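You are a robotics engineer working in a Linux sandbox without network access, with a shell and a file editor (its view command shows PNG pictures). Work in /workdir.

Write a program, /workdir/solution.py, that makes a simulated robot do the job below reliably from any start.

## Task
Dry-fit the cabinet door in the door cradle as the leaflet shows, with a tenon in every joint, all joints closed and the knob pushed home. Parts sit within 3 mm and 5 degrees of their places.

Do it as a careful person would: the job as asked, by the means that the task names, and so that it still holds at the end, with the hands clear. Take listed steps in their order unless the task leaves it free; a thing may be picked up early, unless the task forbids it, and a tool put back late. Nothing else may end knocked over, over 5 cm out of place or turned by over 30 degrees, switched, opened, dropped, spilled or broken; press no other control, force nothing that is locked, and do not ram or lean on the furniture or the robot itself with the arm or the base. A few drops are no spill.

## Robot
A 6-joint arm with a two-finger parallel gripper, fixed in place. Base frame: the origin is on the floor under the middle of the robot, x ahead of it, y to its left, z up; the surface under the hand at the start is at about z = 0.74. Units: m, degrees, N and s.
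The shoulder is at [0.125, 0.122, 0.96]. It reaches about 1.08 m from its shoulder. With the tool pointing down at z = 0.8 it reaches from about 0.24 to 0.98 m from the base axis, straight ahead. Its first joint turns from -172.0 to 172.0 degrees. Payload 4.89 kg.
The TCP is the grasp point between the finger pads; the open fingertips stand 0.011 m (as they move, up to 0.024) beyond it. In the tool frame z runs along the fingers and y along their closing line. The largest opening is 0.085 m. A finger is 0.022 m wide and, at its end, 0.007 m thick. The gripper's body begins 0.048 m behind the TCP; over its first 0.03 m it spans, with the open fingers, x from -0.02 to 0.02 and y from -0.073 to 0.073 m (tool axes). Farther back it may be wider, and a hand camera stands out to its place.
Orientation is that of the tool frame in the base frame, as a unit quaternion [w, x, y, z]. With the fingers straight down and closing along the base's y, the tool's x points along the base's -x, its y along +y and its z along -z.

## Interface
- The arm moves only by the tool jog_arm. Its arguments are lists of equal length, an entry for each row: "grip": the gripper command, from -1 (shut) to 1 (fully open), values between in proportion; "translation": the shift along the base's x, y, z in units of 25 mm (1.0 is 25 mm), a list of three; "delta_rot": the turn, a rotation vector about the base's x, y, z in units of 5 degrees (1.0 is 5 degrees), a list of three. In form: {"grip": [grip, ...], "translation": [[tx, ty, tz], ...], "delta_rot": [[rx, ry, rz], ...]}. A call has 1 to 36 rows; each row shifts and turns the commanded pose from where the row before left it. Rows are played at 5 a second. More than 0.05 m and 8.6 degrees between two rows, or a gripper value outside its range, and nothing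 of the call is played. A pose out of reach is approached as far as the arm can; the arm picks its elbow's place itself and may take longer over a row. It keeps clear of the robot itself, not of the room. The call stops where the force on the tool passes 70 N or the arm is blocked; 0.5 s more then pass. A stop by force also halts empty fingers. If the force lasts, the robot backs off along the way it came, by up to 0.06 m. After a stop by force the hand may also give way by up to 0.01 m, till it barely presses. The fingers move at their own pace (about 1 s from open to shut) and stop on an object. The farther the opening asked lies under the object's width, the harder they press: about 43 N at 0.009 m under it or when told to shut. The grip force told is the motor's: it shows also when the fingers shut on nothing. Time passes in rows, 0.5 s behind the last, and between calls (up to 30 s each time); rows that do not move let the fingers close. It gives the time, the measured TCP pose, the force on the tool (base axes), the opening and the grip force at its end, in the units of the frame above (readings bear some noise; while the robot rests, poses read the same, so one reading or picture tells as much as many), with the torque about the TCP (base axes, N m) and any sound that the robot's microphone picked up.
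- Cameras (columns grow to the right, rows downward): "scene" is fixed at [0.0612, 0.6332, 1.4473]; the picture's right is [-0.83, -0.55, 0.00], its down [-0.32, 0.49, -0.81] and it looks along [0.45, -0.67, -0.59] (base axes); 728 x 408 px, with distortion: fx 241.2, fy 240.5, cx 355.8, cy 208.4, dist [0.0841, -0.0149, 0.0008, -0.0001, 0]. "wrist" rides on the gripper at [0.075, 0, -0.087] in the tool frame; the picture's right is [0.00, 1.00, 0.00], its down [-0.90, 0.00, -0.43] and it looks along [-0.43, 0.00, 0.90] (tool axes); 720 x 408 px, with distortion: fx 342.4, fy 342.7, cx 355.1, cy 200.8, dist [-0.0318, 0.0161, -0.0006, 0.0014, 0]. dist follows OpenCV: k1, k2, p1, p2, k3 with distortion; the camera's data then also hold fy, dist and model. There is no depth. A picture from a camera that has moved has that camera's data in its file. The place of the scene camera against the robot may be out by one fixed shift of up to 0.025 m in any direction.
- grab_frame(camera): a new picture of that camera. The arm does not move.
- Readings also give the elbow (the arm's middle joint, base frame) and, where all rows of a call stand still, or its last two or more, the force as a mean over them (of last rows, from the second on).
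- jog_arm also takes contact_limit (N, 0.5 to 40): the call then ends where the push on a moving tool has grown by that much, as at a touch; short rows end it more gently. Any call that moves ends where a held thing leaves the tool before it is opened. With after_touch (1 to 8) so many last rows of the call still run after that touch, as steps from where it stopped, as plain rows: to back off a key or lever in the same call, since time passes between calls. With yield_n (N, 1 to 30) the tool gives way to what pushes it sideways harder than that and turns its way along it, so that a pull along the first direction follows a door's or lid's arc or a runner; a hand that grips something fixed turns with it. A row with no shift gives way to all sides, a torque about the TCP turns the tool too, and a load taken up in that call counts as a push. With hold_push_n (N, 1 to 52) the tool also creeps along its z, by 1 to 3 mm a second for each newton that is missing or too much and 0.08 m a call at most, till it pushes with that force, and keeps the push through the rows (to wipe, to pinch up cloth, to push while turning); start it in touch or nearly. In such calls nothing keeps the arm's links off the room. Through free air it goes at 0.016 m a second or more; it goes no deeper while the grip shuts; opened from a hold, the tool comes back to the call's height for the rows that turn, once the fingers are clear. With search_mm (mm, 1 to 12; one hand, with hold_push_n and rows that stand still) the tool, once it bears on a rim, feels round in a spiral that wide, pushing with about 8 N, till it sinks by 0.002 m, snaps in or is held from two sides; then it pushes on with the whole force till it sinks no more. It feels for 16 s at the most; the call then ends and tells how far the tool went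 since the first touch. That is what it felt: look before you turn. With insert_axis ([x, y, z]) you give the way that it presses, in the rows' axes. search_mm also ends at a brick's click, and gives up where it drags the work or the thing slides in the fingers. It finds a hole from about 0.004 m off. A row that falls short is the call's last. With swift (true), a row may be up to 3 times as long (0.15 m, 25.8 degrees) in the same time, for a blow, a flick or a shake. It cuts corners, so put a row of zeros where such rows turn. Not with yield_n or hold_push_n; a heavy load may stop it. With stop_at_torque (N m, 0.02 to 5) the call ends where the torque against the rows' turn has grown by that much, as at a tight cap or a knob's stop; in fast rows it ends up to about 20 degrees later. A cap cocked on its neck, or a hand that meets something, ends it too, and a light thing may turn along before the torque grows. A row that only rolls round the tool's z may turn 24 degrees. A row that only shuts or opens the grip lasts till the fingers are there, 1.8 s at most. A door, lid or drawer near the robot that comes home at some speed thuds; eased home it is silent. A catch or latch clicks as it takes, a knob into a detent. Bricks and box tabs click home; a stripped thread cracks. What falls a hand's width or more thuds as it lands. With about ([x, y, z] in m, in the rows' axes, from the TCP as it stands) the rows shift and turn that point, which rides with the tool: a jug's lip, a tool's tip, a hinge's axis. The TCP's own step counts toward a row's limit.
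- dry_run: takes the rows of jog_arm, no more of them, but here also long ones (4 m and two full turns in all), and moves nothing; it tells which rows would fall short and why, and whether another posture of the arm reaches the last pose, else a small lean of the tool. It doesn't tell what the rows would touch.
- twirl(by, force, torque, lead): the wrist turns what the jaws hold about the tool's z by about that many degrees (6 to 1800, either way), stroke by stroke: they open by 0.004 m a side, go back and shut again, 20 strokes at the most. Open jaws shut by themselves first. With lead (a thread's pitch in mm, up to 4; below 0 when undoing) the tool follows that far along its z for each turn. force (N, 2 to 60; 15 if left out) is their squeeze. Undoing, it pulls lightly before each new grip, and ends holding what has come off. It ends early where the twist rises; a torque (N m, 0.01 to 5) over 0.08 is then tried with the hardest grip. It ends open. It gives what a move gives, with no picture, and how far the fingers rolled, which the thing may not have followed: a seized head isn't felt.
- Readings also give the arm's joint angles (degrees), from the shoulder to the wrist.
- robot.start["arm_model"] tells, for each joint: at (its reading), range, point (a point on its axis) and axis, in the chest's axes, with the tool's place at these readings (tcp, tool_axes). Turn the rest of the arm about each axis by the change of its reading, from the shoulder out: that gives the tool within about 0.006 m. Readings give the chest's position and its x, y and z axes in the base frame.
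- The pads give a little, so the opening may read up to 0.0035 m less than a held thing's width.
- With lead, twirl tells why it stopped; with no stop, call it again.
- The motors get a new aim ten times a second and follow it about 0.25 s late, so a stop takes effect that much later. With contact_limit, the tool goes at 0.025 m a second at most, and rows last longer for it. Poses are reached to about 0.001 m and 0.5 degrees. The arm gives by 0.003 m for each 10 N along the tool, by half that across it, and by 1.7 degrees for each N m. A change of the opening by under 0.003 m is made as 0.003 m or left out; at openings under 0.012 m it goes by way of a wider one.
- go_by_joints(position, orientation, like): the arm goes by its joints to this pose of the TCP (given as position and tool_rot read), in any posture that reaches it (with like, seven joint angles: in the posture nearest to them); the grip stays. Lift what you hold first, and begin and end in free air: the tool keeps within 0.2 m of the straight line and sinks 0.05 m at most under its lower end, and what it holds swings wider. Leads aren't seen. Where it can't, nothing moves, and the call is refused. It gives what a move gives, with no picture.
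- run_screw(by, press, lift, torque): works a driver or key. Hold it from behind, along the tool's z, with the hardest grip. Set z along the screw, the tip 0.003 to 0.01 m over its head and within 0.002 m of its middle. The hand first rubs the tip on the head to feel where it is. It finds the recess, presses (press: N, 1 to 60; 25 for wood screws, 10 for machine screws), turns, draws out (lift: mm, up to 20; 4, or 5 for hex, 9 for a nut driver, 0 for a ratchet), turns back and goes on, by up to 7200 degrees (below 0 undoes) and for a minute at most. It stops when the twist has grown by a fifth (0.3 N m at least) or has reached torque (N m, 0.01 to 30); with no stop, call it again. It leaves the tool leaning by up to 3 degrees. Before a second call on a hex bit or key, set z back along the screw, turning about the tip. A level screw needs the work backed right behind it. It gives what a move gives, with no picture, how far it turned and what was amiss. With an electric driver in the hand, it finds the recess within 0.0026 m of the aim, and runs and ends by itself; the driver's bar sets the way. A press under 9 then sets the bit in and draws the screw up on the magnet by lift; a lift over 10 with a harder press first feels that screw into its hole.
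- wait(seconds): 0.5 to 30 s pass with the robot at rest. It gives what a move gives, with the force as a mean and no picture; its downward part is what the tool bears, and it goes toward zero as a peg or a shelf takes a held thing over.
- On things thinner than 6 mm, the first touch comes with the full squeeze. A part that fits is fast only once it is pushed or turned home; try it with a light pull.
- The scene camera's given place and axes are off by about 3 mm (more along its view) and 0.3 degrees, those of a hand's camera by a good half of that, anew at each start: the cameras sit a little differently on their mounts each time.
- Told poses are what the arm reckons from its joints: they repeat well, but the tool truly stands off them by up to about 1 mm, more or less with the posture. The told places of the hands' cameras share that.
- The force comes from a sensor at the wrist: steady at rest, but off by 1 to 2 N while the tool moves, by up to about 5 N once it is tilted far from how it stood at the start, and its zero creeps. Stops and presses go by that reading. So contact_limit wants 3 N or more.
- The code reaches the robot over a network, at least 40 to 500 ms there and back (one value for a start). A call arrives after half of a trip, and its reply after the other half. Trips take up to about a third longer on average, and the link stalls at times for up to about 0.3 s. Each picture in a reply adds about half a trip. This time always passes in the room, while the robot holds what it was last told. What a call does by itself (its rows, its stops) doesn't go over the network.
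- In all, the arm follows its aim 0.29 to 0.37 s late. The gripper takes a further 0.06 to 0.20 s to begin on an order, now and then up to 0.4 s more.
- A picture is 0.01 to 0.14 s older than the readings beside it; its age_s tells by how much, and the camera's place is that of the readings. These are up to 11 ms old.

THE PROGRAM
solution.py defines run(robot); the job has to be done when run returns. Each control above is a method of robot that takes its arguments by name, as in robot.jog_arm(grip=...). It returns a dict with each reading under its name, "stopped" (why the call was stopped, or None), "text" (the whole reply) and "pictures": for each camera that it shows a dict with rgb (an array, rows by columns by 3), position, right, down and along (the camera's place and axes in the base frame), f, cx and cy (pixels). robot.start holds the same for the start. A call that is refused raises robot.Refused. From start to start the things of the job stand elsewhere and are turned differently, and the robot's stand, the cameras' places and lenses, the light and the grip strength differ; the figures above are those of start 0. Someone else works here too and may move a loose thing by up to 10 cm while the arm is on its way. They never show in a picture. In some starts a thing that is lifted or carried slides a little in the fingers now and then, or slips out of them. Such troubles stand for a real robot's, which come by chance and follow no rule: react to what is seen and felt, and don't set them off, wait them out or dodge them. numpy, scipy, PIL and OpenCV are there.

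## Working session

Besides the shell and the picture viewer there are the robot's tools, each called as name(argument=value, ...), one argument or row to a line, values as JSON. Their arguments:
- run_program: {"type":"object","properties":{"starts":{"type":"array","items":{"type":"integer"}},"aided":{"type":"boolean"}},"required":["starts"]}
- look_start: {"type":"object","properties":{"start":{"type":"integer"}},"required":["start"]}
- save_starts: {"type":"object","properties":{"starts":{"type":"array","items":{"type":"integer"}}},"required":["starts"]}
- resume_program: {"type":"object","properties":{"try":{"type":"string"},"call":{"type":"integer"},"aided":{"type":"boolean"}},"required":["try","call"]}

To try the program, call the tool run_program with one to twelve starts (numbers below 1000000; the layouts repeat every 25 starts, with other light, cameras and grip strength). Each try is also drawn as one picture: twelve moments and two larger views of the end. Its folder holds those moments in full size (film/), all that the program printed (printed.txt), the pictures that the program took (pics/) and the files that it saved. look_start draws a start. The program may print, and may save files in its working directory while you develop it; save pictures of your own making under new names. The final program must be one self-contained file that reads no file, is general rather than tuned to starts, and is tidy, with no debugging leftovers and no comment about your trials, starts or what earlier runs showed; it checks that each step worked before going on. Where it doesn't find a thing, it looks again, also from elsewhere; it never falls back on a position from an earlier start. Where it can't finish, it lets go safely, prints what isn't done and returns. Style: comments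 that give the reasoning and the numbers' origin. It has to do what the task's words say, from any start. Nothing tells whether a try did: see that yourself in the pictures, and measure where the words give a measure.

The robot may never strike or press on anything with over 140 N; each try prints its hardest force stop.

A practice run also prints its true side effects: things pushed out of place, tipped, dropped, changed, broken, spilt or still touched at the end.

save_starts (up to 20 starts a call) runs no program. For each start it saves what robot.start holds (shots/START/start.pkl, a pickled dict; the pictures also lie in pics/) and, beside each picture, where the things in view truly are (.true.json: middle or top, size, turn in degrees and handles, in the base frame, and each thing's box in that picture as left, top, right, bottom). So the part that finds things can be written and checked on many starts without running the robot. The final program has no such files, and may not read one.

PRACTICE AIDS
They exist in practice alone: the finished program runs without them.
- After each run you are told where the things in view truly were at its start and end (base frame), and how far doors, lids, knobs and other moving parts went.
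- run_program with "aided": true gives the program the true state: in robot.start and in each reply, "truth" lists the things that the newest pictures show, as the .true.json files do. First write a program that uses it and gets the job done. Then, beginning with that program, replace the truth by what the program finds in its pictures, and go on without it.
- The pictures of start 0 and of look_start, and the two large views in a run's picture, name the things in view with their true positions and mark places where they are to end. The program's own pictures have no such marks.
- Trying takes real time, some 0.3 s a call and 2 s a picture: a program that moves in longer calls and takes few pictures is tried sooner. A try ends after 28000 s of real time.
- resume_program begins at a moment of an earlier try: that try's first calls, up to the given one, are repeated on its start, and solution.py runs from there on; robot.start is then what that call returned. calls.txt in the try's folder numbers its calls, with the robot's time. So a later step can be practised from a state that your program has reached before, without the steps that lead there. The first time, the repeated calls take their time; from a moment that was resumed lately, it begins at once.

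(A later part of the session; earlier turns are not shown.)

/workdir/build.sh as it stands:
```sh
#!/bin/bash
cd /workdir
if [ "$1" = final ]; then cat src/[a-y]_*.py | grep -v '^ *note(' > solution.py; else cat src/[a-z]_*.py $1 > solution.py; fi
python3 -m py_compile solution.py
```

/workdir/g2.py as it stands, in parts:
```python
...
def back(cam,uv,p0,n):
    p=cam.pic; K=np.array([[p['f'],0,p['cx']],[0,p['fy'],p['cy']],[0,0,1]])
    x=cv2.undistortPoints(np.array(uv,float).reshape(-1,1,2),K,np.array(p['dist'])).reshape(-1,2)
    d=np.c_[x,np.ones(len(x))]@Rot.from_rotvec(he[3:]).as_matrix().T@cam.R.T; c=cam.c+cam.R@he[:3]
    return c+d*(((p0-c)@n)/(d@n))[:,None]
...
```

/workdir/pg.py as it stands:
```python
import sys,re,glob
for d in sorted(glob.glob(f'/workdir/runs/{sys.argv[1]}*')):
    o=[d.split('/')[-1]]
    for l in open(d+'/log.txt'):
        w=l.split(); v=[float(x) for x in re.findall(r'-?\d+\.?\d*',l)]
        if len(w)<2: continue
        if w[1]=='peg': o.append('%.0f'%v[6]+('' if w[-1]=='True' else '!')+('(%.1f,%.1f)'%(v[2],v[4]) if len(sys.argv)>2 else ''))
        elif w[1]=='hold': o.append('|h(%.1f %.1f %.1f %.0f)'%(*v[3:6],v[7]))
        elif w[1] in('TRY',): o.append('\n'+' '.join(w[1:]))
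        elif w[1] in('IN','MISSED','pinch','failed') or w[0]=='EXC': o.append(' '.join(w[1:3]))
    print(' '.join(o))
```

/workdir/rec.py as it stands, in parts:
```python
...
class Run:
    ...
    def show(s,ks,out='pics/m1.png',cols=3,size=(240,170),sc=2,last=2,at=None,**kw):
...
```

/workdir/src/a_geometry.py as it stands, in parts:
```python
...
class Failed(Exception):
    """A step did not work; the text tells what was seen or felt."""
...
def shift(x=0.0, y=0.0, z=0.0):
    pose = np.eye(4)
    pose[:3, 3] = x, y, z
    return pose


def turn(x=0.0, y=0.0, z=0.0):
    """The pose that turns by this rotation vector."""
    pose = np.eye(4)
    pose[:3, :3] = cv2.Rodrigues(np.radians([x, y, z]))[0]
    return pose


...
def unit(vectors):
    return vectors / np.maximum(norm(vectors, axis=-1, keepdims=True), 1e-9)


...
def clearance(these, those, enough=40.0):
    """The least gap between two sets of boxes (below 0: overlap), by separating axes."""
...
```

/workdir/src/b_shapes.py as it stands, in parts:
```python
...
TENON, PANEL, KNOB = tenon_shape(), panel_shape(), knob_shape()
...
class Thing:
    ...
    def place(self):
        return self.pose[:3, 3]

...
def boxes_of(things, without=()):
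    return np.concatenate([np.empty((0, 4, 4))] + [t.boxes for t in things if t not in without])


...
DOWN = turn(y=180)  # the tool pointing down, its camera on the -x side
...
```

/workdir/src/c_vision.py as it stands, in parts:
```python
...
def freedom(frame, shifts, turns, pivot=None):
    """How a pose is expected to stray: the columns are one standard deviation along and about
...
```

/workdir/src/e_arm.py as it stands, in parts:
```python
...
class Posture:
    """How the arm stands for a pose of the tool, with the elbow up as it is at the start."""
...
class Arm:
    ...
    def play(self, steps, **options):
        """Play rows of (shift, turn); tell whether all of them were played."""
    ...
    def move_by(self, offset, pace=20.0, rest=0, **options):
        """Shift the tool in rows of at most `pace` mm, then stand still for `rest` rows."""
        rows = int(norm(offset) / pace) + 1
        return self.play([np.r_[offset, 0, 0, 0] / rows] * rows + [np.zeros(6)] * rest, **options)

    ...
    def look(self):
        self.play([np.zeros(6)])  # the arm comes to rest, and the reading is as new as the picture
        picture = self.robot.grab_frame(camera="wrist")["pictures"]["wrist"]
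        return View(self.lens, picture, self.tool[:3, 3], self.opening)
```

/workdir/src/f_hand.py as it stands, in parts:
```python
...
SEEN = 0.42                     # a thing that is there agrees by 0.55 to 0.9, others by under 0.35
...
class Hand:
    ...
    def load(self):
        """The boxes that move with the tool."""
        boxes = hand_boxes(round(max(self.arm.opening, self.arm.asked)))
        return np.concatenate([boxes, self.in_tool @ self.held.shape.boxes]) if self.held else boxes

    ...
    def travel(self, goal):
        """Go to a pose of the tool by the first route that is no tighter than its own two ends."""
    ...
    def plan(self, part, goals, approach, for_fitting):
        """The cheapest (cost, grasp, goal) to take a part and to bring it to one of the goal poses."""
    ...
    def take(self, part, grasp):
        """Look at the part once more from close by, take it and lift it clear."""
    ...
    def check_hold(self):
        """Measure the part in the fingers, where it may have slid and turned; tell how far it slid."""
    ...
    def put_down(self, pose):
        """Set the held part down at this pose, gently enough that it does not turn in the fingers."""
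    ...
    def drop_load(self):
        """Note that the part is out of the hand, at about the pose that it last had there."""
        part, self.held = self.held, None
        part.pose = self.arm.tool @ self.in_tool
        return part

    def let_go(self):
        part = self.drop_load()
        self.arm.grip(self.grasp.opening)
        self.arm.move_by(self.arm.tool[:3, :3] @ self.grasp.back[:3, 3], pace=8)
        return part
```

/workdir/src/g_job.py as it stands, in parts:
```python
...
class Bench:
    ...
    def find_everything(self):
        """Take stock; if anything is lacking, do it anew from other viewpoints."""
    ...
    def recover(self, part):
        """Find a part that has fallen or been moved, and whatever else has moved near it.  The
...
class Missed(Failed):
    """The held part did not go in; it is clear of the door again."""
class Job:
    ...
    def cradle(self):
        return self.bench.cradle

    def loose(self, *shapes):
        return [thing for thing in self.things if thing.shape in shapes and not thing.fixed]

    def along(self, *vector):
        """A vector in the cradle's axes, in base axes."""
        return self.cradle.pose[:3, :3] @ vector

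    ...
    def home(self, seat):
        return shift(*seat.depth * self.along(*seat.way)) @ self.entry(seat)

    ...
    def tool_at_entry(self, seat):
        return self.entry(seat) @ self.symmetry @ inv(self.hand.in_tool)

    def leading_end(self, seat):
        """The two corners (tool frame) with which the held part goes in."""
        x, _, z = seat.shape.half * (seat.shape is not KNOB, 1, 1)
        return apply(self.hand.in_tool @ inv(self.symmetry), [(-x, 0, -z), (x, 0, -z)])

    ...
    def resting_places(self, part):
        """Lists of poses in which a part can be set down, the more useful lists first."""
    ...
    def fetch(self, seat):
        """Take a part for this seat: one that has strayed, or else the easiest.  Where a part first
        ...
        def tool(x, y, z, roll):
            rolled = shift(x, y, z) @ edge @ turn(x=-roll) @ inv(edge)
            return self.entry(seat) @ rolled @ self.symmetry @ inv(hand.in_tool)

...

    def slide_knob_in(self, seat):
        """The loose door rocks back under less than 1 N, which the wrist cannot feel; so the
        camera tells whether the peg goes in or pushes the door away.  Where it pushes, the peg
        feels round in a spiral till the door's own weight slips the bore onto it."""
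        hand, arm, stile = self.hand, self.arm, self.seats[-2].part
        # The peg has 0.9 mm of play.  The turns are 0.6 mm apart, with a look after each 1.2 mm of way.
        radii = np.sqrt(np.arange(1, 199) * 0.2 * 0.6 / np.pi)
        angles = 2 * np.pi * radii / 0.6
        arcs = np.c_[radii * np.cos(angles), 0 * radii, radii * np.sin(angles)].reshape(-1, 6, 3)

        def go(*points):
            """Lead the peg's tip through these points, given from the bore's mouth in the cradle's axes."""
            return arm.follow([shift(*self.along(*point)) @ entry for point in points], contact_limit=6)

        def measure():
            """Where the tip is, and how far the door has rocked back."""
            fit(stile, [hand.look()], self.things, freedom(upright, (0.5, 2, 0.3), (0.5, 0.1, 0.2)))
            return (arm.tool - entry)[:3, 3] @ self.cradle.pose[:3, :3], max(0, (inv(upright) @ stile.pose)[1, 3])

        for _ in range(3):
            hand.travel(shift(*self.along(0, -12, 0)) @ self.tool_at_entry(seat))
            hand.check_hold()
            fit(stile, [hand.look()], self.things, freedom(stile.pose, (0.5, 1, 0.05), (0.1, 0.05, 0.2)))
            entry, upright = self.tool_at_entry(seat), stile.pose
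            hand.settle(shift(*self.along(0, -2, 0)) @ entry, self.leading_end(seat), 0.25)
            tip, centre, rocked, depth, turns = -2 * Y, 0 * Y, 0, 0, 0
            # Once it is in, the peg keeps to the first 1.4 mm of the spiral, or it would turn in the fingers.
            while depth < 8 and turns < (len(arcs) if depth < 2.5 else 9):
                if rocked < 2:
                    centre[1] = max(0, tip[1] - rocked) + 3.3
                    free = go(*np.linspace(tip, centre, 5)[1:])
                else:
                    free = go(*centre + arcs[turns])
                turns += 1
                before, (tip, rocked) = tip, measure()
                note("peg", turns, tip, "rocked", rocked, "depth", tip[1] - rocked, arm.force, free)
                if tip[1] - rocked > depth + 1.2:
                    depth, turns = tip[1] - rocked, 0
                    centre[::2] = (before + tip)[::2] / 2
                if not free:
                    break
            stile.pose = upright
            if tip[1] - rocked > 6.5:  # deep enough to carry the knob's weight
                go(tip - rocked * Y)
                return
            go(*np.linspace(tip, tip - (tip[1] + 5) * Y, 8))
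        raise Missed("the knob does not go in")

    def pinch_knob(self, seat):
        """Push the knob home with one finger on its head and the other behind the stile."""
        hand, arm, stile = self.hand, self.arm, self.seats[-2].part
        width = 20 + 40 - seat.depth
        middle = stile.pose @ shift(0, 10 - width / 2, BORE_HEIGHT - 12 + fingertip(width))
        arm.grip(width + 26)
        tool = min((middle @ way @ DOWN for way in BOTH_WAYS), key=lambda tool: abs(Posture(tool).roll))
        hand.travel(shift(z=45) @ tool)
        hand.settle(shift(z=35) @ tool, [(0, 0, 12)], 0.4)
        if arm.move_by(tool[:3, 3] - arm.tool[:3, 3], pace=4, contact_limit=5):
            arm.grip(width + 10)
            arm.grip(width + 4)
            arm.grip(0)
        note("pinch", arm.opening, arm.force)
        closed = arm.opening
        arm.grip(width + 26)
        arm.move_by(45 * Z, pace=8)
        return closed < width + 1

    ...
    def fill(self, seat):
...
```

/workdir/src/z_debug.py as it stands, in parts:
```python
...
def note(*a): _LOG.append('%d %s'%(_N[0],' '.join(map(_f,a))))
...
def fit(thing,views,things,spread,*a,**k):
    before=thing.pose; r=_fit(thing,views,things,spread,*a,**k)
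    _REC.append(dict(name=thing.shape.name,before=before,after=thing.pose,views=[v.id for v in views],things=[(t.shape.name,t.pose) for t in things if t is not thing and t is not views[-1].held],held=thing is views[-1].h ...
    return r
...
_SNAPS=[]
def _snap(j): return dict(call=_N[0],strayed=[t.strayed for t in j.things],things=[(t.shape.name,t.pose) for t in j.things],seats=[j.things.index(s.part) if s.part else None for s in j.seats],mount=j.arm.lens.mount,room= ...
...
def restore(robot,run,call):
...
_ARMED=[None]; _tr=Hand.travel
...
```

resume_program(
  try="031_start58",
  call=868,
  aided=true,
)

```text
start 58: the program ran to its end; ended at 1995 s after 513 calls; force stops 0; side effects: none; picture: runs/032_start58/film.png
truly, at the start (base frame, m): plain door stile middle [0.698, -0.006, 0.762], turned 101.0 degrees; bored door stile middle [0.605, -0.127, 0.762], turned -85.0 degrees; door end rail middle [0.641, 0.172, 0.795], turned -174.0 degrees; beech tenon middle [0.79, -0.305, 0.772], turned -104.0 degrees; beech tenon middle [0.829, -0.38, 0.772], turned -104.0 degrees; twin-grooved rail middle [0.602, 0.114, 0.795], turned -59.0 degrees; beech tenon middle [0.775, -0.367, 0.772], turned -104.0 degrees; beech tenon middle [0.897, -0.331, 0.772], turned -104.0 degrees; door end rail middle [0.937, 0.105, 0.795], turned 49.0 degrees; beech tenon middle [0.844, -0.318, 0.772], turned -104.0 degrees; beech tenon middle [0.882, -0.393, 0.772], turned -104.0 degrees; walnut door panel middle [0.848, 0.3, 0.81], turned -90.0 degrees; walnut door panel middle [0.908, 0.3, 0.81], turned -90.0 degrees; walnut door knob middle [0.788, -0.513, 0.76], turned -23.0 degrees
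truly, at the end (base frame, m): plain door stile middle [0.811, -0.05, 0.774], turned 90.0 degrees; bored door stile middle [0.81, -0.049, 0.93], turned -90.0 degrees; door end rail middle [0.811, 0.077, 0.852], turned -90.0 degrees; twin-grooved rail middle [0.811, -0.05, 0.852], turned -90.0 degrees; door end rail middle [0.811, -0.177, 0.852], turned 90.0 degrees; walnut door panel middle [0.811, 0.014, 0.851], turned -90.0 degrees; walnut door panel middle [0.811, -0.113, 0.851], turned -90.0 degrees; walnut door knob middle [0.794, -0.049, 0.938], turned -91.0 degrees; tenon block middle [0.807, -0.342, 0.752], turned -104.0 degrees; cabinet door leaflet middle [1.068, -0.18, 0.873], turned -83.0 degrees
cpu 7 MB 137 seats 14
```

```bash
cd /workdir; python3 pg.py 032
```

```text
032_start58 
TRY [0.00 0.00] |h(-0.1 0.5 -1.1 -0) -1 -0 3 4 4 5 5 6 5 6 6 6 6 6 7 6 6 6 7 6 6 |h(-0.5 -0.3 2.6 4) 3 6 8 8 10 IN 
TRY [0.26 -1.04] |h(-0.1 -0.1 -0.7 -0) 3 3 3 7 9 IN 
TRY [0.72 0.36] |h(0.3 0.1 -0.1 0) 3 5 6 6 6 7 6 6 5 5 5 |h(0.1 -0.2 -0.2 0) 2 2 1 2 4 4 5 5 5 5 5 4 4 5 |h(0.2 -0.0 -0.2 -0) 3 5 9 IN 
TRY [-0.43 0.46] |h(0.2 0.1 -0.2 0) -6 -7 -7 -6 -6 -7 -7 -8 -7 -7 -6 -7 -7 -7 -8 -10 -9 -9 -8 -8 -7 -8 -8 -9 -9 -9 -12 -12 -12 -17 -18 -18 -17 |h(0.5 -0.1 0.9 0) 2 6 9 IN 
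TRY [0.29 0.24] |h(-0.3 0.1 -0.6 0) 3 6 10 IN 
TRY [0.02 0.44] |h(0.3 -0.1 -0.2 0) 3 6 9 IN 
TRY [-0.59 -0.13] |h(0.2 0.0 -0.3 0) 3 6 10 IN 
TRY [-0.39 0.48] |h(0.2 0.1 0.1 0) 3 5 5 6 6 8 10 IN pinch 45.60
```

```bash
cd /workdir; sed -n '/TRY/,$p' runs/032_start58/log.txt | head -32 | cut -c1-120; cat > k2.py <<'E'
from rec import *
r=Run('032_start58')
ks=[k for k,e in enumerate(r.rec) if e['by']=='measure']
for k in ks[:22]+ks[56:64]:
    e=r.rec[k]; T=r.R['truth'][e['views'][-1]]
    kn=[t for t in T if 'knob' in t['name']][0]; st=[t for t in T if 'bored' in t['name']][0]
    print(k,np.array(kn['centre'])*1000,kn['tilt'],np.array(st['centre'])*1000,st['tilt'],'est',e['after'][:3,3],'%.2f'%e['score'])
r.show([ks[0],ks[8],ks[20],ks[59]],cols=2,size=(360,204),sc=2,last=1,at=r.rec[ks[0]]['after'][:3,3])
E
python3 k2.py
```

```text
903 TRY [0.00 0.00]
909 hold 0.71 0.74 [-0.14 0.48 -1.09] [-0.11 -0.16 0.06]
918 peg 1 [0.92 3.40 0.09] rocked 3.99 depth -0.59 [-0.47 0.05 0.74] True
921 peg 2 [0.62 3.40 0.19] rocked 3.88 depth -0.48 [-0.13 0.20 0.80] True
924 peg 3 [-0.98 3.50 1.39] rocked 0.26 depth 3.24 [-0.22 -0.54 0.61] True
927 peg 1 [-0.38 6.00 0.59] rocked 2.05 depth 3.95 [-0.73 0.69 3.18] True
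930 peg 2 [0.42 6.60 0.69] rocked 2.42 depth 4.18 [-0.33 0.74 0.49] True
933 peg 3 [-0.98 6.90 1.09] rocked 1.97 depth 4.93 [-0.70 -0.38 -0.17] True
936 peg 1 [-0.48 8.10 1.00] rocked 3.01 depth 5.09 [-0.31 0.42 -0.10] True
939 peg 2 [0.72 7.70 1.40] rocked 2.07 depth 5.63 [-0.27 0.50 -0.86] True
942 peg 3 [-0.48 8.10 1.30] rocked 2.76 depth 5.34 [-0.51 -0.31 -0.13] True
945 peg 4 [-1.38 8.80 0.90] rocked 3.15 depth 5.65 [-0.42 -0.29 -0.57] True
948 peg 5 [-0.88 7.80 -0.11] rocked 1.85 depth 5.95 [-0.36 1.25 2.77] True
951 peg 6 [-0.28 9.00 -0.00] rocked 2.79 depth 6.21 [-0.56 0.69 1.56] True
954 peg 1 [-0.58 10.00 0.10] rocked 3.68 depth 6.32 [-0.56 -0.68 0.93] True
957 peg 2 [-0.18 9.40 -0.00] rocked 3.09 depth 6.31 [-0.48 0.86 0.83] True
960 peg 3 [-0.28 9.30 0.40] rocked 2.57 depth 6.73 [-0.45 0.11 -1.18] True
963 peg 4 [-1.58 9.20 0.10] rocked 2.92 depth 6.28 [-0.74 -1.56 2.57] True
966 peg 5 [-1.18 9.10 -0.10] rocked 2.66 depth 6.44 [-0.80 0.58 3.31] True
969 peg 6 [0.02 8.80 -0.70] rocked 2.38 depth 6.42 [-0.97 2.01 3.37] True
972 peg 7 [1.42 9.50 -0.80] rocked 2.90 depth 6.60 [-0.68 1.41 1.36] True
975 peg 8 [-0.68 9.70 1.30] rocked 3.79 depth 5.91 [-0.19 -0.37 -1.02] True
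978 peg 9 [-1.48 9.20 1.30] rocked 3.04 depth 6.16 [-0.13 -0.71 -0.65] True
982 hold 0.43 0.53 [-0.54 -0.29 2.57] [0.08 4.48 -0.05]
991 peg 1 [0.26 3.04 -0.30] rocked 0 depth 3.04 [-0.10 0.22 -0.93] True
994 peg 1 [0.06 6.14 0.20] rocked 0 depth 6.14 [-0.56 -0.24 -0.04] True
997 peg 1 [-0.14 9.74 -0.10] rocked 1.78 depth 7.97 [-0.30 -0.36 -0.30] True
1000 peg 1 [0.26 10.94 -0.00] rocked 2.83 depth 8.11 [-0.47 0.21 -0.60] True
1003 peg 2 [0.16 11.44 0.60] rocked 1.49 depth 9.95 [-0.33 -0.23 -0.97] True
1004 IN
1005 TRY [0.26 -1.04]
1008 hold 0.59 0.64 [-0.09 -0.12 -0.69] [-0.07 -0.06 0.05]
14 [785. -52. 937.] 90 [815. -51. 930.] 2 est [814.45 -50.54 929.96] 0.95
15 [785. -52. 937.] 90 [814. -51. 930.] 2 est [814.34 -50.56 930.03] 0.95
16 [785. -50. 938.] 90 [811. -50. 930.] 0 est [810.72 -50.45 929.86] 0.96
17 [787. -50. 938.] 91 [813. -50. 930.] 1 est [812.51 -50.43 929.93] 0.97
18 [788. -51. 938.] 92 [813. -51. 930.] 1 est [812.88 -50.46 930.02] 0.96
19 [788. -50. 938.] 92 [812. -50. 930.] 2 est [812.43 -50.32 930.13] 0.96
20 [789. -50. 938.] 92 [814. -50. 930.] 2 est [813.46 -50.22 930.23] 0.97
21 [789. -52. 939.] 92 [813. -51. 930.] 4 est [812.52 -50.42 930.53] 0.95
22 [789. -50. 938.] 92 [813. -50. 930.] 1 est [813.21 -50.41 930.2 ] 0.95
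23 [790. -49. 938.] 92 [814. -49. 930.] 3 est [813.61 -50.03 930.18] 0.96
24 [789. -50. 937.] 93 [812. -50. 930.] 1 est [812.3  -49.86 929.85] 0.95
25 [790. -50. 937.] 93 [813. -50. 930.] 1 est [813.24 -49.92 929.86] 0.96
26 [791. -50. 937.] 93 [814. -50. 930.] 2 est [814.14 -49.9  929.91] 0.96
27 [791. -51. 937.] 94 [813. -50. 930.] 1 est [813.55 -49.94 929.98] 0.96
28 [791. -51. 938.] 93 [813. -50. 930.] 2 est [813.02 -50.06 930.17] 0.96
29 [790. -49. 937.] 93 [813. -49. 930.] 1 est [813.37 -49.69 929.98] 0.95
30 [790. -50. 937.] 94 [813. -49. 930.] 1 est [813.11 -49.54 929.93] 0.95
31 [790. -50. 937.] 96 [813. -50. 930.] 1 est [812.83 -49.3  930.1 ] 0.95
32 [791. -52. 937.] 95 [814. -51. 930.] 1 est [813.36 -49.97 930.08] 0.95
33 [791. -50. 939.] 94 [814. -49. 931.] 1 est [814.24 -50.1  931.11] 0.93
34 [791. -49. 939.] 94 [814. -49. 931.] 1 est [813.49 -50.43 931.41] 0.95
45 [786. -50. 939.] 90 [810. -50. 930.] 2 est [809.75 -50.37 930.08] 0.90
120 [794. -52. 939.] 90 [817. -51. 930.] 3 est [817.38 -51.01 930.15] 0.90
121 [797. -52. 939.] 90 [818. -51. 930.] 3 est [817.55 -50.89 930.21] 0.92
122 [801. -52. 939.] 90 [821. -52. 930.] 5 est [821.18 -50.96 930.1 ] 0.97
133 [796. -51. 938.] 89 [811. -51. 930.] 1 est [831.03 -51.02 929.98] 0.40
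134 [797. -51. 939.] 90 [813. -51. 930.] 1 est [833.45 -50.88 929.94] 0.41
135 [797. -50. 939.] 89 [813. -50. 930.] 2 est [832.84 -50.84 929.82] 0.41
136 [797. -50. 939.] 89 [813. -50. 930.] 1 est [832.64 -50.67 929.78] 0.39
137 [796. -50. 938.] 90 [812. -50. 930.] 0 est [832.29 -50.73 929.73] 0.39
```

View /workdir/pics/m1.png

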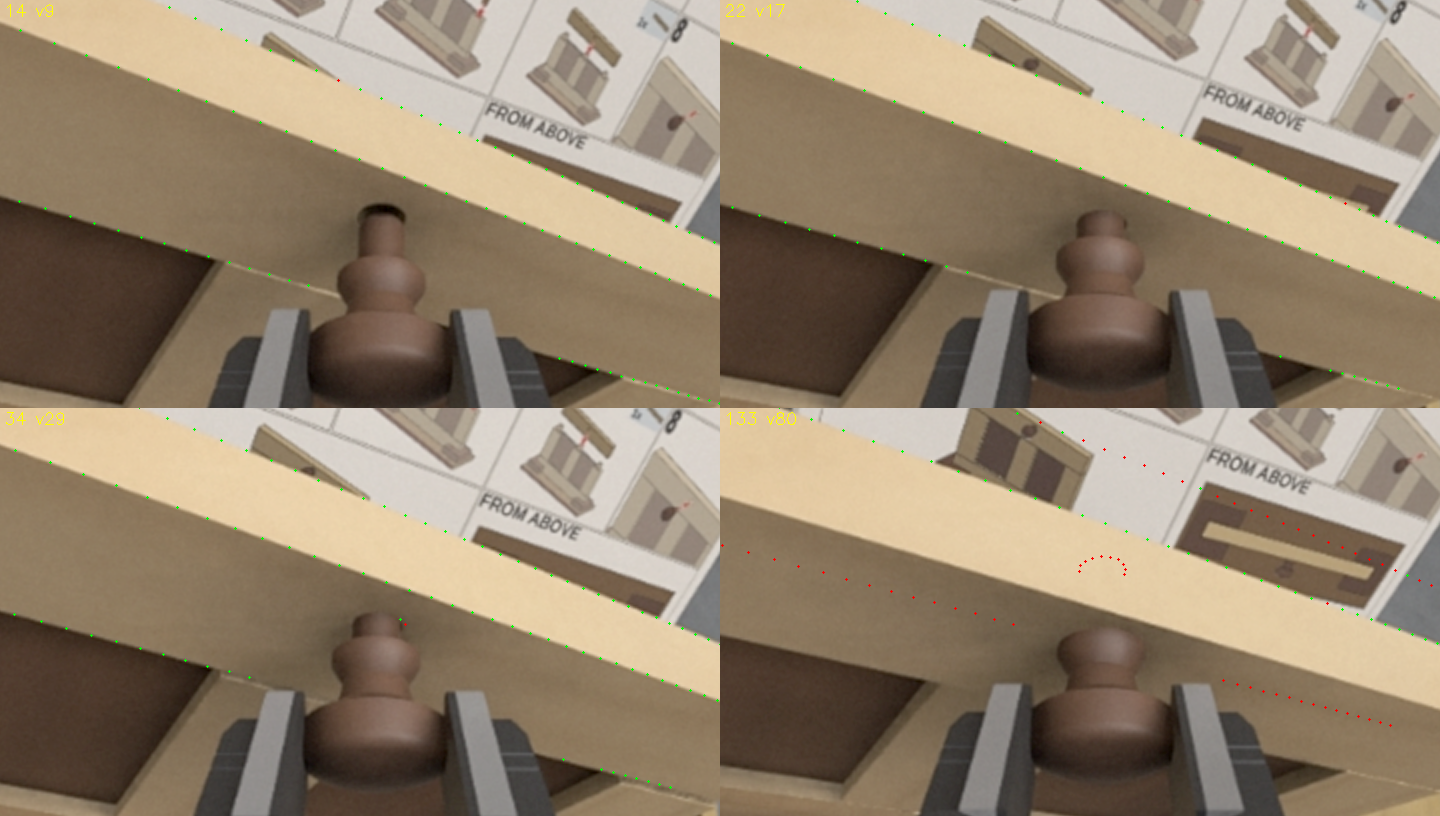

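```bash
cd /workdir; cat > x.py <<'E'
def experiment(robot):
    j=Job(robot); a=j.arm
    j.hand.travel(shift(700,-50,1000)@turn(z=-20)@turn(y=-55)@DOWN)
    a.move_by(0*Z,rest=4); p0=a.tool[:3,3].copy()
    def seq(name,steps,**k):
        o=[]
        for s in steps:
            a.play([np.r_[r,0,0,0] for r in s],**k); p=a.tool[:3,3]-p0; a.play([np.zeros(6)]); q=a.tool[:3,3]-p0
            o.append('%.1f,%.1f,%.1f'%tuple(q)+('*' if norm(p-q)>0.15 else ''))
        print(name,' | '.join(o))
    seq('z+.2',[[0.2*Z]]*10); seq('z-.2',[[-0.2*Z]]*10)
    seq('y+.2 cl',[[0.2*Y]]*10,contact_limit=6); seq('y-.2 cl',[[-0.2*Y]]*10,contact_limit=6)
    seq('loop',[[Z,Y,-Z,-Y]]*6); seq('loop cl',[[Z,Y,-Z,-Y]]*6,contact_limit=6)
    seq('x+1',[[X]]*5); seq('x-1',[[-X]]*5)
E
./build.sh x.py
```

```text
(no output)
```

run_program(
  starts=[25],
  aided=true,
)

```text
start 25: the program ran to its end; ended at 127 s after 126 calls; force stops 0; side effects: none; picture: runs/033_start25/film.png
truly, at the start (base frame, m): plain door stile middle [0.817, -0.089, 0.762], turned 100.0 degrees; bored door stile middle [0.524, -0.125, 0.762], turned 96.0 degrees; door end rail middle [0.55, 0.08, 0.795], turned 67.0 degrees; beech tenon middle [0.706, -0.358, 0.772], turned -71.0 degrees; beech tenon middle [0.779, -0.401, 0.772], turned -71.0 degrees; twin-grooved rail middle [0.551, 0.352, 0.795], turned -156.0 degrees; beech tenon middle [0.727, -0.419, 0.772], turned -71.0 degrees; beech tenon middle [0.81, -0.323, 0.772], turned -71.0 degrees; door end rail middle [0.893, 0.206, 0.795], turned -136.0 degrees; beech tenon middle [0.758, -0.341, 0.772], turned -71.0 degrees; beech tenon middle [0.831, -0.384, 0.772], turned -71.0 degrees; walnut door panel middle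 [0.71, 0.2, 0.81], turned -90.0 degrees; walnut door panel middle [0.77, 0.2, 0.81], turned -90.0 degrees; walnut door knob middle [0.607, -0.161, 0.76], turned 156.0 degrees; rail stand middle [0.65, 0.2, 0.752], turned -90.0 degrees
truly, at the end (base frame, m): plain door stile middle [0.817, -0.089, 0.762], turned 100.0 degrees; bored door stile middle [0.524, -0.125, 0.762], turned 96.0 degrees; door end rail middle [0.55, 0.08, 0.795], turned 67.0 degrees; beech tenon middle [0.706, -0.358, 0.772], turned -71.0 degrees; beech tenon middle [0.779, -0.401, 0.772], turned -71.0 degrees; twin-grooved rail middle [0.551, 0.352, 0.795], turned -156.0 degrees; beech tenon middle [0.727, -0.419, 0.772], turned -71.0 degrees; beech tenon middle [0.81, -0.323, 0.772], turned -71.0 degrees; door end rail middle [0.893, 0.206, 0.795], turned -136.0 degrees; beech tenon middle [0.758, -0.341, 0.772], turned -71.0 degrees; beech tenon middle [0.831, -0.384, 0.772], turned -71.0 degrees; walnut door panel middle [0.71, 0.2, 0.81], turned -90.0 degrees; walnut door panel middle [0.77, 0.2, 0.81], turned -90.0 degrees; walnut door knob middle [0.607, -0.161, 0.76], turned 156.0 degrees; cabinet door leaflet middle [1.001, -0.072, 0.873], turned -94.0 degrees; rail stand middle [0.65, 0.2, 0.752], turned -90.0 degrees
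z+.2 0.9,-0.3,0.1 | 0.9,-0.3,0.1 | 0.9,-0.3,0.1 | 0.9,-0.3,0.1 | 0.9,-0.4,1.1 | 0.9,-0.4,1.1 | 0.9,-0.4,1.1 | 0.9,-0.4,1.1 | 0.9,-0.4,1.1 | 0.9,-0.3,2.0
z-.2 0.9,-0.3,2.0 | 0.8,-0.3,1.1 | 0.8,-0.4,1.1 | 0.8,-0.3,1.1 | 0.8,-0.4,1.1 | 0.8,-0.3,1.1 | 1.0,-0.4,0.2 | 1.0,-0.4,0.3 | 1.0,-0.4,0.3 | 1.0,-0.4,0.3
y+.2 cl 1.0,-0.4,0.3 | 1.0,-0.4,0.3 | 0.3,0.7,-0.2 | 0.3,0.7,-0.2 | 0.3,0.7,-0.2 | 0.3,0.7,-0.2 | 0.7,1.5,0.0 | 0.7,1.5,0.0 | 0.7,1.5,0.0 | 0.7,1.5,0.0
y-.2 cl 0.7,1.5,0.0 | 0.7,1.5,0.0 | 0.7,1.5,0.0 | 0.7,1.5,0.0 | 0.4,0.6,-0.1 | 0.4,0.6,-0.1 | 0.4,0.6,-0.1 | 0.4,0.6,-0.1 | 0.4,0.6,-0.1 | 0.4,0.6,-0.1
loop 0.3,0.3,-0.2 | 0.3,0.3,-0.3 | 0.4,0.4,-0.2 | 0.3,0.4,-0.3 | 0.3,0.4,-0.3 | 0.6,0.2,-0.1
loop cl 0.7,0.3,-0.1 | 0.7,0.2,-0.1 | 0.6,0.2,-0.1 | 0.6,0.2,-0.2 | 0.6,0.2,-0.2 | 0.6,0.2,-0.3
x+1 1.5,-0.1,-0.3 | 2.3,-0.7,-0.2 | 3.6,0.0,-0.2 | 4.6,-0.3,-0.3 | 5.5,-0.9,-0.3
x-1 4.5,-0.4,-0.3 | 3.7,0.2,-0.6 | 2.1,-0.5,-0.5 | 1.5,-0.2,-0.3* | 0.3,0.1,-0.4
cpu 0 MB 87 seats 0
```

```bash
cd /workdir; cat > k2.py <<'E'
from rec import *
import sys
r=Run(sys.argv[1])
for k,e in enumerate(r.rec):
    if e['by'] not in ('slide_knob_in',): continue
    T=r.R['truth'][e['views'][-1]]
    st=[t for t in T if 'bored' in t['name']][0]
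    print(k,np.array(st['centre'])*1000,st['tilt'],'est',e['after'][:3,3],'%.2f'%e['score'],[ (t['name'][-8:],t['tilt']) for t in T if t.get('tilt') and 'knob' not in t['name'] and 'leaf' not in t['name']])
E
python3 k2.py 032_start58
```

```text
13 [810. -51. 930.] 0 est [810.46 -50.46 929.65] 0.92 [('ch tenon', 2), ('ch tenon', 1)]
44 [794. -50. 930.] 4 est [814.16 -50.44 929.68] 0.39 [('or stile', 2), ('or stile', 4), ('end rail', 7), ('ch tenon', 4), ('ch tenon', 6), ('ved rail', 7), ('ch tenon', 4), ('ch tenon', 6), ('end rail', 6), ('ch tenon', 4), ('ch tenon', 6), ('or panel', 7), ('or panel', 6)]
59 [795. -50. 930.] 4 est [814.52 -50.59 929.68] 0.38 [('or stile', 2), ('or stile', 4), ('end rail', 6), ('ch tenon', 4), ('ch tenon', 6), ('ved rail', 6), ('ch tenon', 4), ('ch tenon', 6), ('end rail', 6), ('ch tenon', 4), ('ch tenon', 6), ('or panel', 6), ('or panel', 6)]
74 [798. -50. 932.] 1 est [819.57 -50.58 929.71] 0.47 [('or stile', 1), ('or stile', 1), ('end rail', 6), ('ch tenon', 3), ('ch tenon', 4), ('ved rail', 6), ('ch tenon', 3), ('ch tenon', 3), ('end rail', 6), ('ch tenon', 3), ('ch tenon', 4), ('or panel', 6), ('or panel', 6)]
95 [805. -51. 931.] 1 est [820.92 -50.83 929.72] 0.15 [('or stile', 1), ('end rail', 3), ('ch tenon', 1), ('ch tenon', 1), ('ved rail', 3), ('ch tenon', 1), ('ch tenon', 1), ('end rail', 3), ('ch tenon', 1), ('ch tenon', 1), ('or panel', 3), ('or panel', 3)]
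119 [806. -51. 930.] 0 est [821.57 -50.96 929.72] 0.15 [('end rail', 2), ('ch tenon', 1), ('ch tenon', 1), ('ved rail', 2), ('ch tenon', 2), ('end rail', 2), ('ch tenon', 2), ('or panel', 2), ('or panel', 2)]
132 [808. -50. 930.] 0 est [822.94 -50.94 929.73] 0.15 [('end rail', 1), ('ch tenon', 1), ('ved rail', 1), ('ch tenon', 1), ('end rail', 1), ('ch tenon', 1), ('or panel', 1), ('or panel', 1)]
175 [799. -50. 930.] 3 est [818.56 -50.93 929.71] 0.46 [('or stile', 1), ('or stile', 3), ('end rail', 5), ('ch tenon', 3), ('ch tenon', 5), ('ved rail', 5), ('ch tenon', 3), ('ch tenon', 5), ('end rail', 4), ('ch tenon', 2), ('ch tenon', 4), ('or panel', 5), ('or panel', 4)]
188 [793. -51. 931.] 3 est [813.26 -50.71 929.69] 0.39 [('or stile', 3), ('or stile', 3), ('end rail', 8), ('ch tenon', 5), ('ch tenon', 6), ('ved rail', 7), ('ch tenon', 5), ('ch tenon', 5), ('end rail', 7), ('ch tenon', 5), ('ch tenon', 5), ('or panel', 7), ('or panel', 7)]
201 [790. -51. 930.] 4 est [809.6  -50.73 929.67] 0.37 [('or stile', 3), ('or stile', 4), ('end rail', 9), ('ch tenon', 6), ('ch tenon', 7), ('ved rail', 9), ('ch tenon', 6), ('ch tenon', 6), ('end rail', 8), ('ch tenon', 6), ('ch tenon', 6), ('or panel', 9), ('or panel', 8)]
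214 [787. -50. 930.] 5 est [806.84 -50.73 929.65] 0.37 [('or stile', 3), ('or stile', 5), ('end rail', 10), ('ch tenon', 7), ('ch tenon', 8), ('ved rail', 10), ('ch tenon', 6), ('ch tenon', 7), ('end rail', 9), ('ch tenon', 6), ('ch tenon', 7), ('or panel', 10), ('or panel', 9)]
227 [790. -50. 930.] 5 est [809.14 -50.55 929.66] 0.38 [('or stile', 3), ('or stile', 5), ('end rail', 8), ('ch tenon', 6), ('ch tenon', 8), ('ved rail', 8), ('ch tenon', 6), ('ch tenon', 7), ('end rail', 8), ('ch tenon', 6), ('ch tenon', 8), ('or panel', 8), ('or panel', 8)]
```

```bash
cd /workdir; python3 - <<'E'
s=open('src/g_job.py').read()
a=s.index('    def slide_knob_in(self, seat):'); b=s.index('    def pinch_knob(self, seat):')
s=s[:a]+'''    def slide_knob_in(self, seat):
        """The loose door rocks back under 0.4 N, so the peg can't be pushed in.  It keeps the door
        rocked back by 3 mm and seeks the spot where the door's own weight slips the bore onto it:
        in a spiral while it is on the face, and away from the wall that it feels once it is in."""
        hand, arm, stile = self.hand, self.arm, self.seats[-2].part
        # The peg has 0.9 mm of play; these points are 0.65 mm apart and reach 2.5 mm out.
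        radii = 0.65 * np.sqrt(np.arange(48) / np.pi)
        angles = 2 * np.pi * radii / 0.65
        spiral = np.diff(np.c_[radii * np.cos(angles), 0 * radii, radii * np.sin(angles)], axis=0)

        hand.travel(shift(*self.along(0, -12, 0)) @ self.tool_at_entry(seat))
        hand.check_hold()
        entry, upright = self.tool_at_entry(seat), stile.pose
        hand.settle(shift(*self.along(0, -2.5, 0)) @ entry, self.leading_end(seat), 0.25)
        arm.move_by(0 * Z, rest=4)
        free, step, turns = arm.force, 5.5 * Y, 0
        for _ in spiral:
            # The arm follows only steps of over 1 mm, so a smaller one is made by way of a step back.
            rows = [-2.4 * Y, step - step[1] * Y + 2.4 * Y] if step[1] < 2.4 else []
            rows += [step[1] * Y / 2] * 2 + [0 * Y] * 4
            arm.play([np.r_[self.along(*row), 0, 0, 0] for row in rows], contact_limit=8)
            wall = (arm.force - free) @ self.cradle.pose[:3, :3] * (1, 0, 1)
            rocking = Thing(stile.shape, upright @ shift(y=2))
            seen = fit(rocking, [hand.look()], self.loose(KNOB), freedom(upright, (0.5, 2.5, 0.3), (1, 0.1, 0.2)))
            rocked = (inv(upright) @ rocking.pose)[1, 3]
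            depth = (arm.tool - entry)[:3, 3] @ self.along(*Y) - rocked
            note("peg", turns, (arm.tool - entry)[:3, 3] @ self.cradle.pose[:3, :3], "rocked", rocked, "depth", depth, wall, seen)
            if depth > 8 or seen < SEEN:
                break
            step = Y * (3.3 - rocked) * (abs(3.3 - rocked) > 1.2)
            if norm(wall) > 0.5:
                # Arm and pads give by about 0.25 mm for each N.
                step, turns = step + 0.2 * unit(wall) + 0.25 * wall, 0
            elif rocked > 2:
                step, turns = step + spiral[turns], turns + 1
        if depth < 6.5:  # not deep enough to carry the knob's weight
            arm.move_by(self.along(0, -35, 0), pace=2)
            raise Missed("the knob does not go in")
        arm.move_by(self.along(0, -rocked, 0), pace=2.4)

'''+s[b:]
open('src/g_job.py','w').write(s)
E
cat > x.py <<'E'
def pull_out(self,seat):
    hand,arm,stile=self.hand,self.arm,self.seats[-2].part
    entry,upright=self.tool_at_entry(seat),stile.pose; step=-3*Y; rng=np.random.default_rng(2)
    for k in range(30):
        rows=[2.4*Y,step-step[1]*Y-2.4*Y] if step[1]>-2.4 else []
        rows+=[step[1]*Y/2]*2+[0*Y]*4
        arm.play([np.r_[self.along(*row),0,0,0] for row in rows],contact_limit=8)
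        wall=(arm.force-FREE[0])@self.cradle.pose[:3,:3]*(1,0,1)
        rocking=Thing(stile.shape,upright@shift(y=-2)); fit(rocking,[hand.look()],self.loose(KNOB),freedom(upright,(0.5,2.5,0.3),(1,0.1,0.2)))
        rocked=(inv(upright)@rocking.pose)[1,3]; depth=(arm.tool-entry)[:3,3]@self.along(*Y)-rocked
        if depth<-1.5: note('OUT',k); return
        step=Y*(-3.3-rocked)*(abs(-3.3-rocked)>1.2)
        step=step+(0.2*unit(wall)+0.25*wall if norm(wall)>0.5 else rng.normal(size=3)*(.25,0,.25)*(rocked<-2))
    raise Failed('stuck')
FREE=[None]
def experiment(robot):
    import os
    run,call={58:('031_start58',868),59:('031_start59',886),50:('031_start50',862)}[int(os.getcwd().split('start')[-1])]
    j=restore(robot,run,call); seat=j.seats[-1]
    while not j.fetch(seat): pass
    st=j.hand.settle
    def settle(*a): st(*a); j.arm.move_by(0*Z,rest=4); FREE[0]=j.arm.force
    j.hand.settle=settle
    base=j.tool_at_entry; rng=np.random.default_rng(1)
    for k in range(6):
        e=rng.normal(size=2)*0.8*(k>0); note('TRY',e)
        j.tool_at_entry=lambda s: shift(*j.along(e[0],0,e[1]))@base(s)
        try:
            j.slide_knob_in(seat); note('IN')
            if k<5: pull_out(j,seat)
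        except Missed: note('MISSED')
    j.tool_at_entry=base; j.hand.let_go(); j.fill(seat)
E
./build.sh x.py; cat > pg.py <<'E'
import sys,re,glob
for d in sorted(glob.glob(f'/workdir/runs/{sys.argv[1]}*')):
    o=[d.split('/')[-1]]
    for l in open(d+'/log.txt'):
        w=l.split(); v=[float(x) for x in re.findall(r'-?\d+\.?\d*',l)]
        if len(w)<2: continue
        if w[1]=='peg': o.append('%.0f'%v[6]+('(%.1f,%.1f F%.1f,%.1f)'%(v[2],v[4],v[7],v[9]) if len(sys.argv)>2 else '')+('?' if v[10]<0.7 else ''))
        elif w[1]=='hold': o.append('|h(%.1f %.1f %.1f %.0f)'%(*v[3:6],v[7]))
        elif w[1] in('TRY',): o.append('\n'+' '.join(w[1:]))
        elif w[1] in('IN','OUT','MISSED','pinch','failed','STOP') or w[0]=='EXC': o.append(' '.join(w[1:3]))
    print(' '.join(o))
E
```

```text
(no output)
```

resume_program(
  try="031_start58",
  call=868,
  aided=true,
)

```text
start 58: the program ran to its end; ended at 1835 s after 348 calls; force stops 0; side effects: none; picture: runs/034_start58/film.png
truly, at the start (base frame, m): plain door stile middle [0.698, -0.006, 0.762], turned 101.0 degrees; bored door stile middle [0.605, -0.127, 0.762], turned -85.0 degrees; door end rail middle [0.641, 0.172, 0.795], turned -174.0 degrees; beech tenon middle [0.79, -0.305, 0.772], turned -104.0 degrees; beech tenon middle [0.829, -0.38, 0.772], turned -104.0 degrees; twin-grooved rail middle [0.602, 0.114, 0.795], turned -59.0 degrees; beech tenon middle [0.775, -0.367, 0.772], turned -104.0 degrees; beech tenon middle [0.897, -0.331, 0.772], turned -104.0 degrees; door end rail middle [0.937, 0.105, 0.795], turned 49.0 degrees; beech tenon middle [0.844, -0.318, 0.772], turned -104.0 degrees; beech tenon middle [0.882, -0.393, 0.772], turned -104.0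 degrees; walnut door panel middle [0.848, 0.3, 0.81], turned -90.0 degrees; walnut door panel middle [0.908, 0.3, 0.81], turned -90.0 degrees; walnut door knob middle [0.788, -0.513, 0.76], turned -23.0 degrees
truly, at the end (base frame, m): plain door stile middle [0.81, -0.05, 0.774], turned 90.0 degrees; bored door stile middle [0.81, -0.051, 0.93], turned -90.0 degrees; door end rail middle [0.81, 0.077, 0.852], turned -90.0 degrees; twin-grooved rail middle [0.81, -0.05, 0.852], turned -90.0 degrees; door end rail middle [0.811, -0.177, 0.852], turned 91.0 degrees; walnut door panel middle [0.81, 0.013, 0.851], turned -90.0 degrees; walnut door panel middle [0.81, -0.114, 0.851], turned -90.0 degrees; walnut door knob middle [0.794, -0.051, 0.938], turned -91.0 degrees; tenon block middle [0.807, -0.342, 0.752], turned -104.0 degrees; cabinet door leaflet middle [1.068, -0.18, 0.873], turned -83.0 degrees
cpu 5 MB 138 seats 14
```

```bash
cd /workdir; python3 pg.py 034 v; python3 - <<'E'
import pickle,glob
R=pickle.load(open(glob.glob('/workdir/runs/034*/rec.pkl')[0],'rb'))
print([round(t['centre'][0]*1000) for T in R['truth'] for t in T if 'bored' in t['name']])
E
```

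```text
034_start58 
TRY [0.00 0.00] |h(-0.3 0.4 -0.7 -0) -0(0.2,0.1 F-0.1,0.1) -0(-0.3,0.3 F0.1,0.8) 0(-0.3,0.4 F-0.2,0.1) 0(-0.7,0.2 F0.1,0.5) 0(-0.2,0.3 F-0.0,0.6) 1(-0.7,0.8 F-0.3,0.0) 1(-1.0,0.9 F0.1,0.6) 1(-1.0,0.8 F-0.1,0.8) 3(-1.1,1.2 F-0.1,-0.5) 6(-1.0,1.0 F-0.2,-0.5) 9(-0.8,1.1 F-0.3,0.1) IN OUT 3 
TRY [0.26 -1.04] |h(0.2 0.0 -0.2 0) -1(-0.3,-0.1 F0.1,-0.1) -1(-0.6,-0.2 F-0.0,-0.1) -1(0.3,-0.2 F-0.0,0.0) -1(0.4,-0.3 F-0.0,0.0) -1(0.1,0.6 F0.1,-0.0) -1(-0.0,0.6 F0.1,0.1) -1(-0.3,0.5 F-0.1,0.0) -1(-1.0,-0.3 F-0.2,0.2) -1(-1.0,-0.4 F0.1,0.3) -1(-0.5,-1.6 F-0.1,0.0) -1(-0.0,-0.8 F-0.0,-0.0) -1(0.8,-0.9 F0.1,0.2) -1(1.3,0.0 F0.0,0.1) -1(1.0,0.1 F-0.0,0.1) -1(0.9,1.0 F-0.1,0.2) -1(0.7,0.9 F-0.0,0.3) -1(0.4,1.9 F-0.2,0.1) 0(-0.7,1.4 F-0.7,1.4) 2(-0.9,1.9 F0.1,-0.5) 5(-0.9,1.8 F-0.2,-0.1) 7(-0.8,1.6 F-0.1,0.0) 10(-0.7,1.9 F-0.2,0.1) IN OUT 3 
TRY [0.72 0.36] |h(0.2 0.0 -0.1 0) -1(0.1,0.3 F-0.5,0.5) -0(-0.8,0.2 F-0.2,0.1) 0(-1.1,0.3 F-0.2,-0.0) 0(-0.7,0.5 F-0.5,0.8) 0(-1.0,0.5 F0.0,0.1) 0(-0.4,0.6 F-0.2,0.3) 3(-0.1,0.3 F-1.2,0.8) 3(-0.1,0.1 F-0.7,0.3) 6(-0.5,0.1 F0.2,-0.4) 8(-0.6,0.1 F-0.0,0.1) IN OUT 2 
TRY [-0.43 0.46] |h(0.0 -0.1 -0.0 0) 2(-0.1,0.3 F0.5,0.2) 5(-0.3,0.3 F0.5,0.1) 8(-0.2,0.5 F0.2,0.0) IN OUT 3 
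TRY [0.29 0.24] |h(0.3 0.2 0.0 0) -0(-0.1,0.2 F-0.1,0.8) -0(-0.5,0.2 F0.3,0.6) -0(0.4,0.6 F-0.5,0.4) 4(-0.6,0.9 F-0.4,0.1) 6(-0.6,0.8 F-0.1,0.2) 10(-0.2,0.8 F-0.2,0.4) IN OUT 3 
TRY [0.02 0.44] |h(0.2 0.1 -0.2 0) 0(0.5,0.2 F-0.6,0.5) 0(0.0,0.5 F0.1,0.3) 2(-0.2,0.4 F0.3,0.1) 5(-0.3,0.5 F0.2,-0.1) 8(-0.4,0.5 F0.2,0.0) 9(-0.2,0.8 F0.3,0.4) IN pinch 45.20
[810, 810, 810, 810, 810, 810, 810, 810, 813, 813, 813, 812, 813, 814, 813, 813, 811, 811, 810, 810, 810, 810, 810, 810, 814, 813, 814, 814, 814, 813, 813, 814, 814, 814, 814, 814, 813, 814, 813, 813, 813, 812, 811, 811, 811, 811, 811, 811, 811, 811, 811, 814, 813, 813, 813, 812, 814, 811, 814, 811, 811, 811, 811, 811, 811, 811, 811, 811, 811, 810, 810, 810, 810, 813, 813, 814, 811, 811, 811, 811, 811, 811, 811, 811, 813, 813, 811, 811, 811, 813, 810, 810]
```

```bash
cd /workdir; cat > gym.py <<'E'
def gym(robot,shapes):
    j=Job(robot); j.bench.find_everything(); hand=j.hand
    rng=np.random.default_rng(int(abs(j.cradle.place[1])*1000))
    for shape in shapes:
        seat=[s for s in j.seats if s.shape is shape][0]; home=j.cradle.pose@seat.pose
        goals=[home@s for s in shape.symmetries]; way=-(seat.depth+20)*j.along(*seat.way)
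        def best():
            ps=[(not p.strayed,*hand.plan(p,goals,way,True),p) for p in j.loose(shape)]
            return min(ps,key=lambda t:t[:2])
        note('plan gym',shape.name,0.0); drop=True
        for k in range(14):
            _SNAPS.append(_snap(j))
            try:
                _,cost,grasp,goal,part=best()
                if grasp is None: j.free(part); continue
                hand.take(part,grasp)
                if drop:
                    drop=False; _ARMED[0]=rng.uniform(0.25,0.7); hand.travel(shift(*way)@shift(z=20)@goal@inv(hand.in_tool))
                hand.travel(shift(*way)@shift(z=20)@goal@inv(hand.in_tool)); hand.check_hold(); note('failed READY',k)
                if shape is PANEL: src=[g for g in j.resting_places(part)[0] if clearance(g@shape.boxes,boxes_of(j.loose(PANEL),[part]))>20 and Posture(g@inv(hand.in_tool)).possible and (g@inv(hand.in_tool))[2,2]<-0.3][0]
                else: src=hand.source
                hand.put_down(src); part.strayed=False; break
            except Slipped:
                part=hand.drop_load(); note('fell',part.shape.name,part.place); j.arm.move_by(40*Z); j.bench.recover(part)
            except Lost as lost:
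                note('lost',lost.part.shape.name,lost.part.place); j.bench.recover(lost.part)
E
cat gym.py > x.py; cat >> x.py <<'E'
def experiment(robot): gym(robot,[PANEL,PANEL])
E
./build.sh x.py
```

```text
(no output)
```

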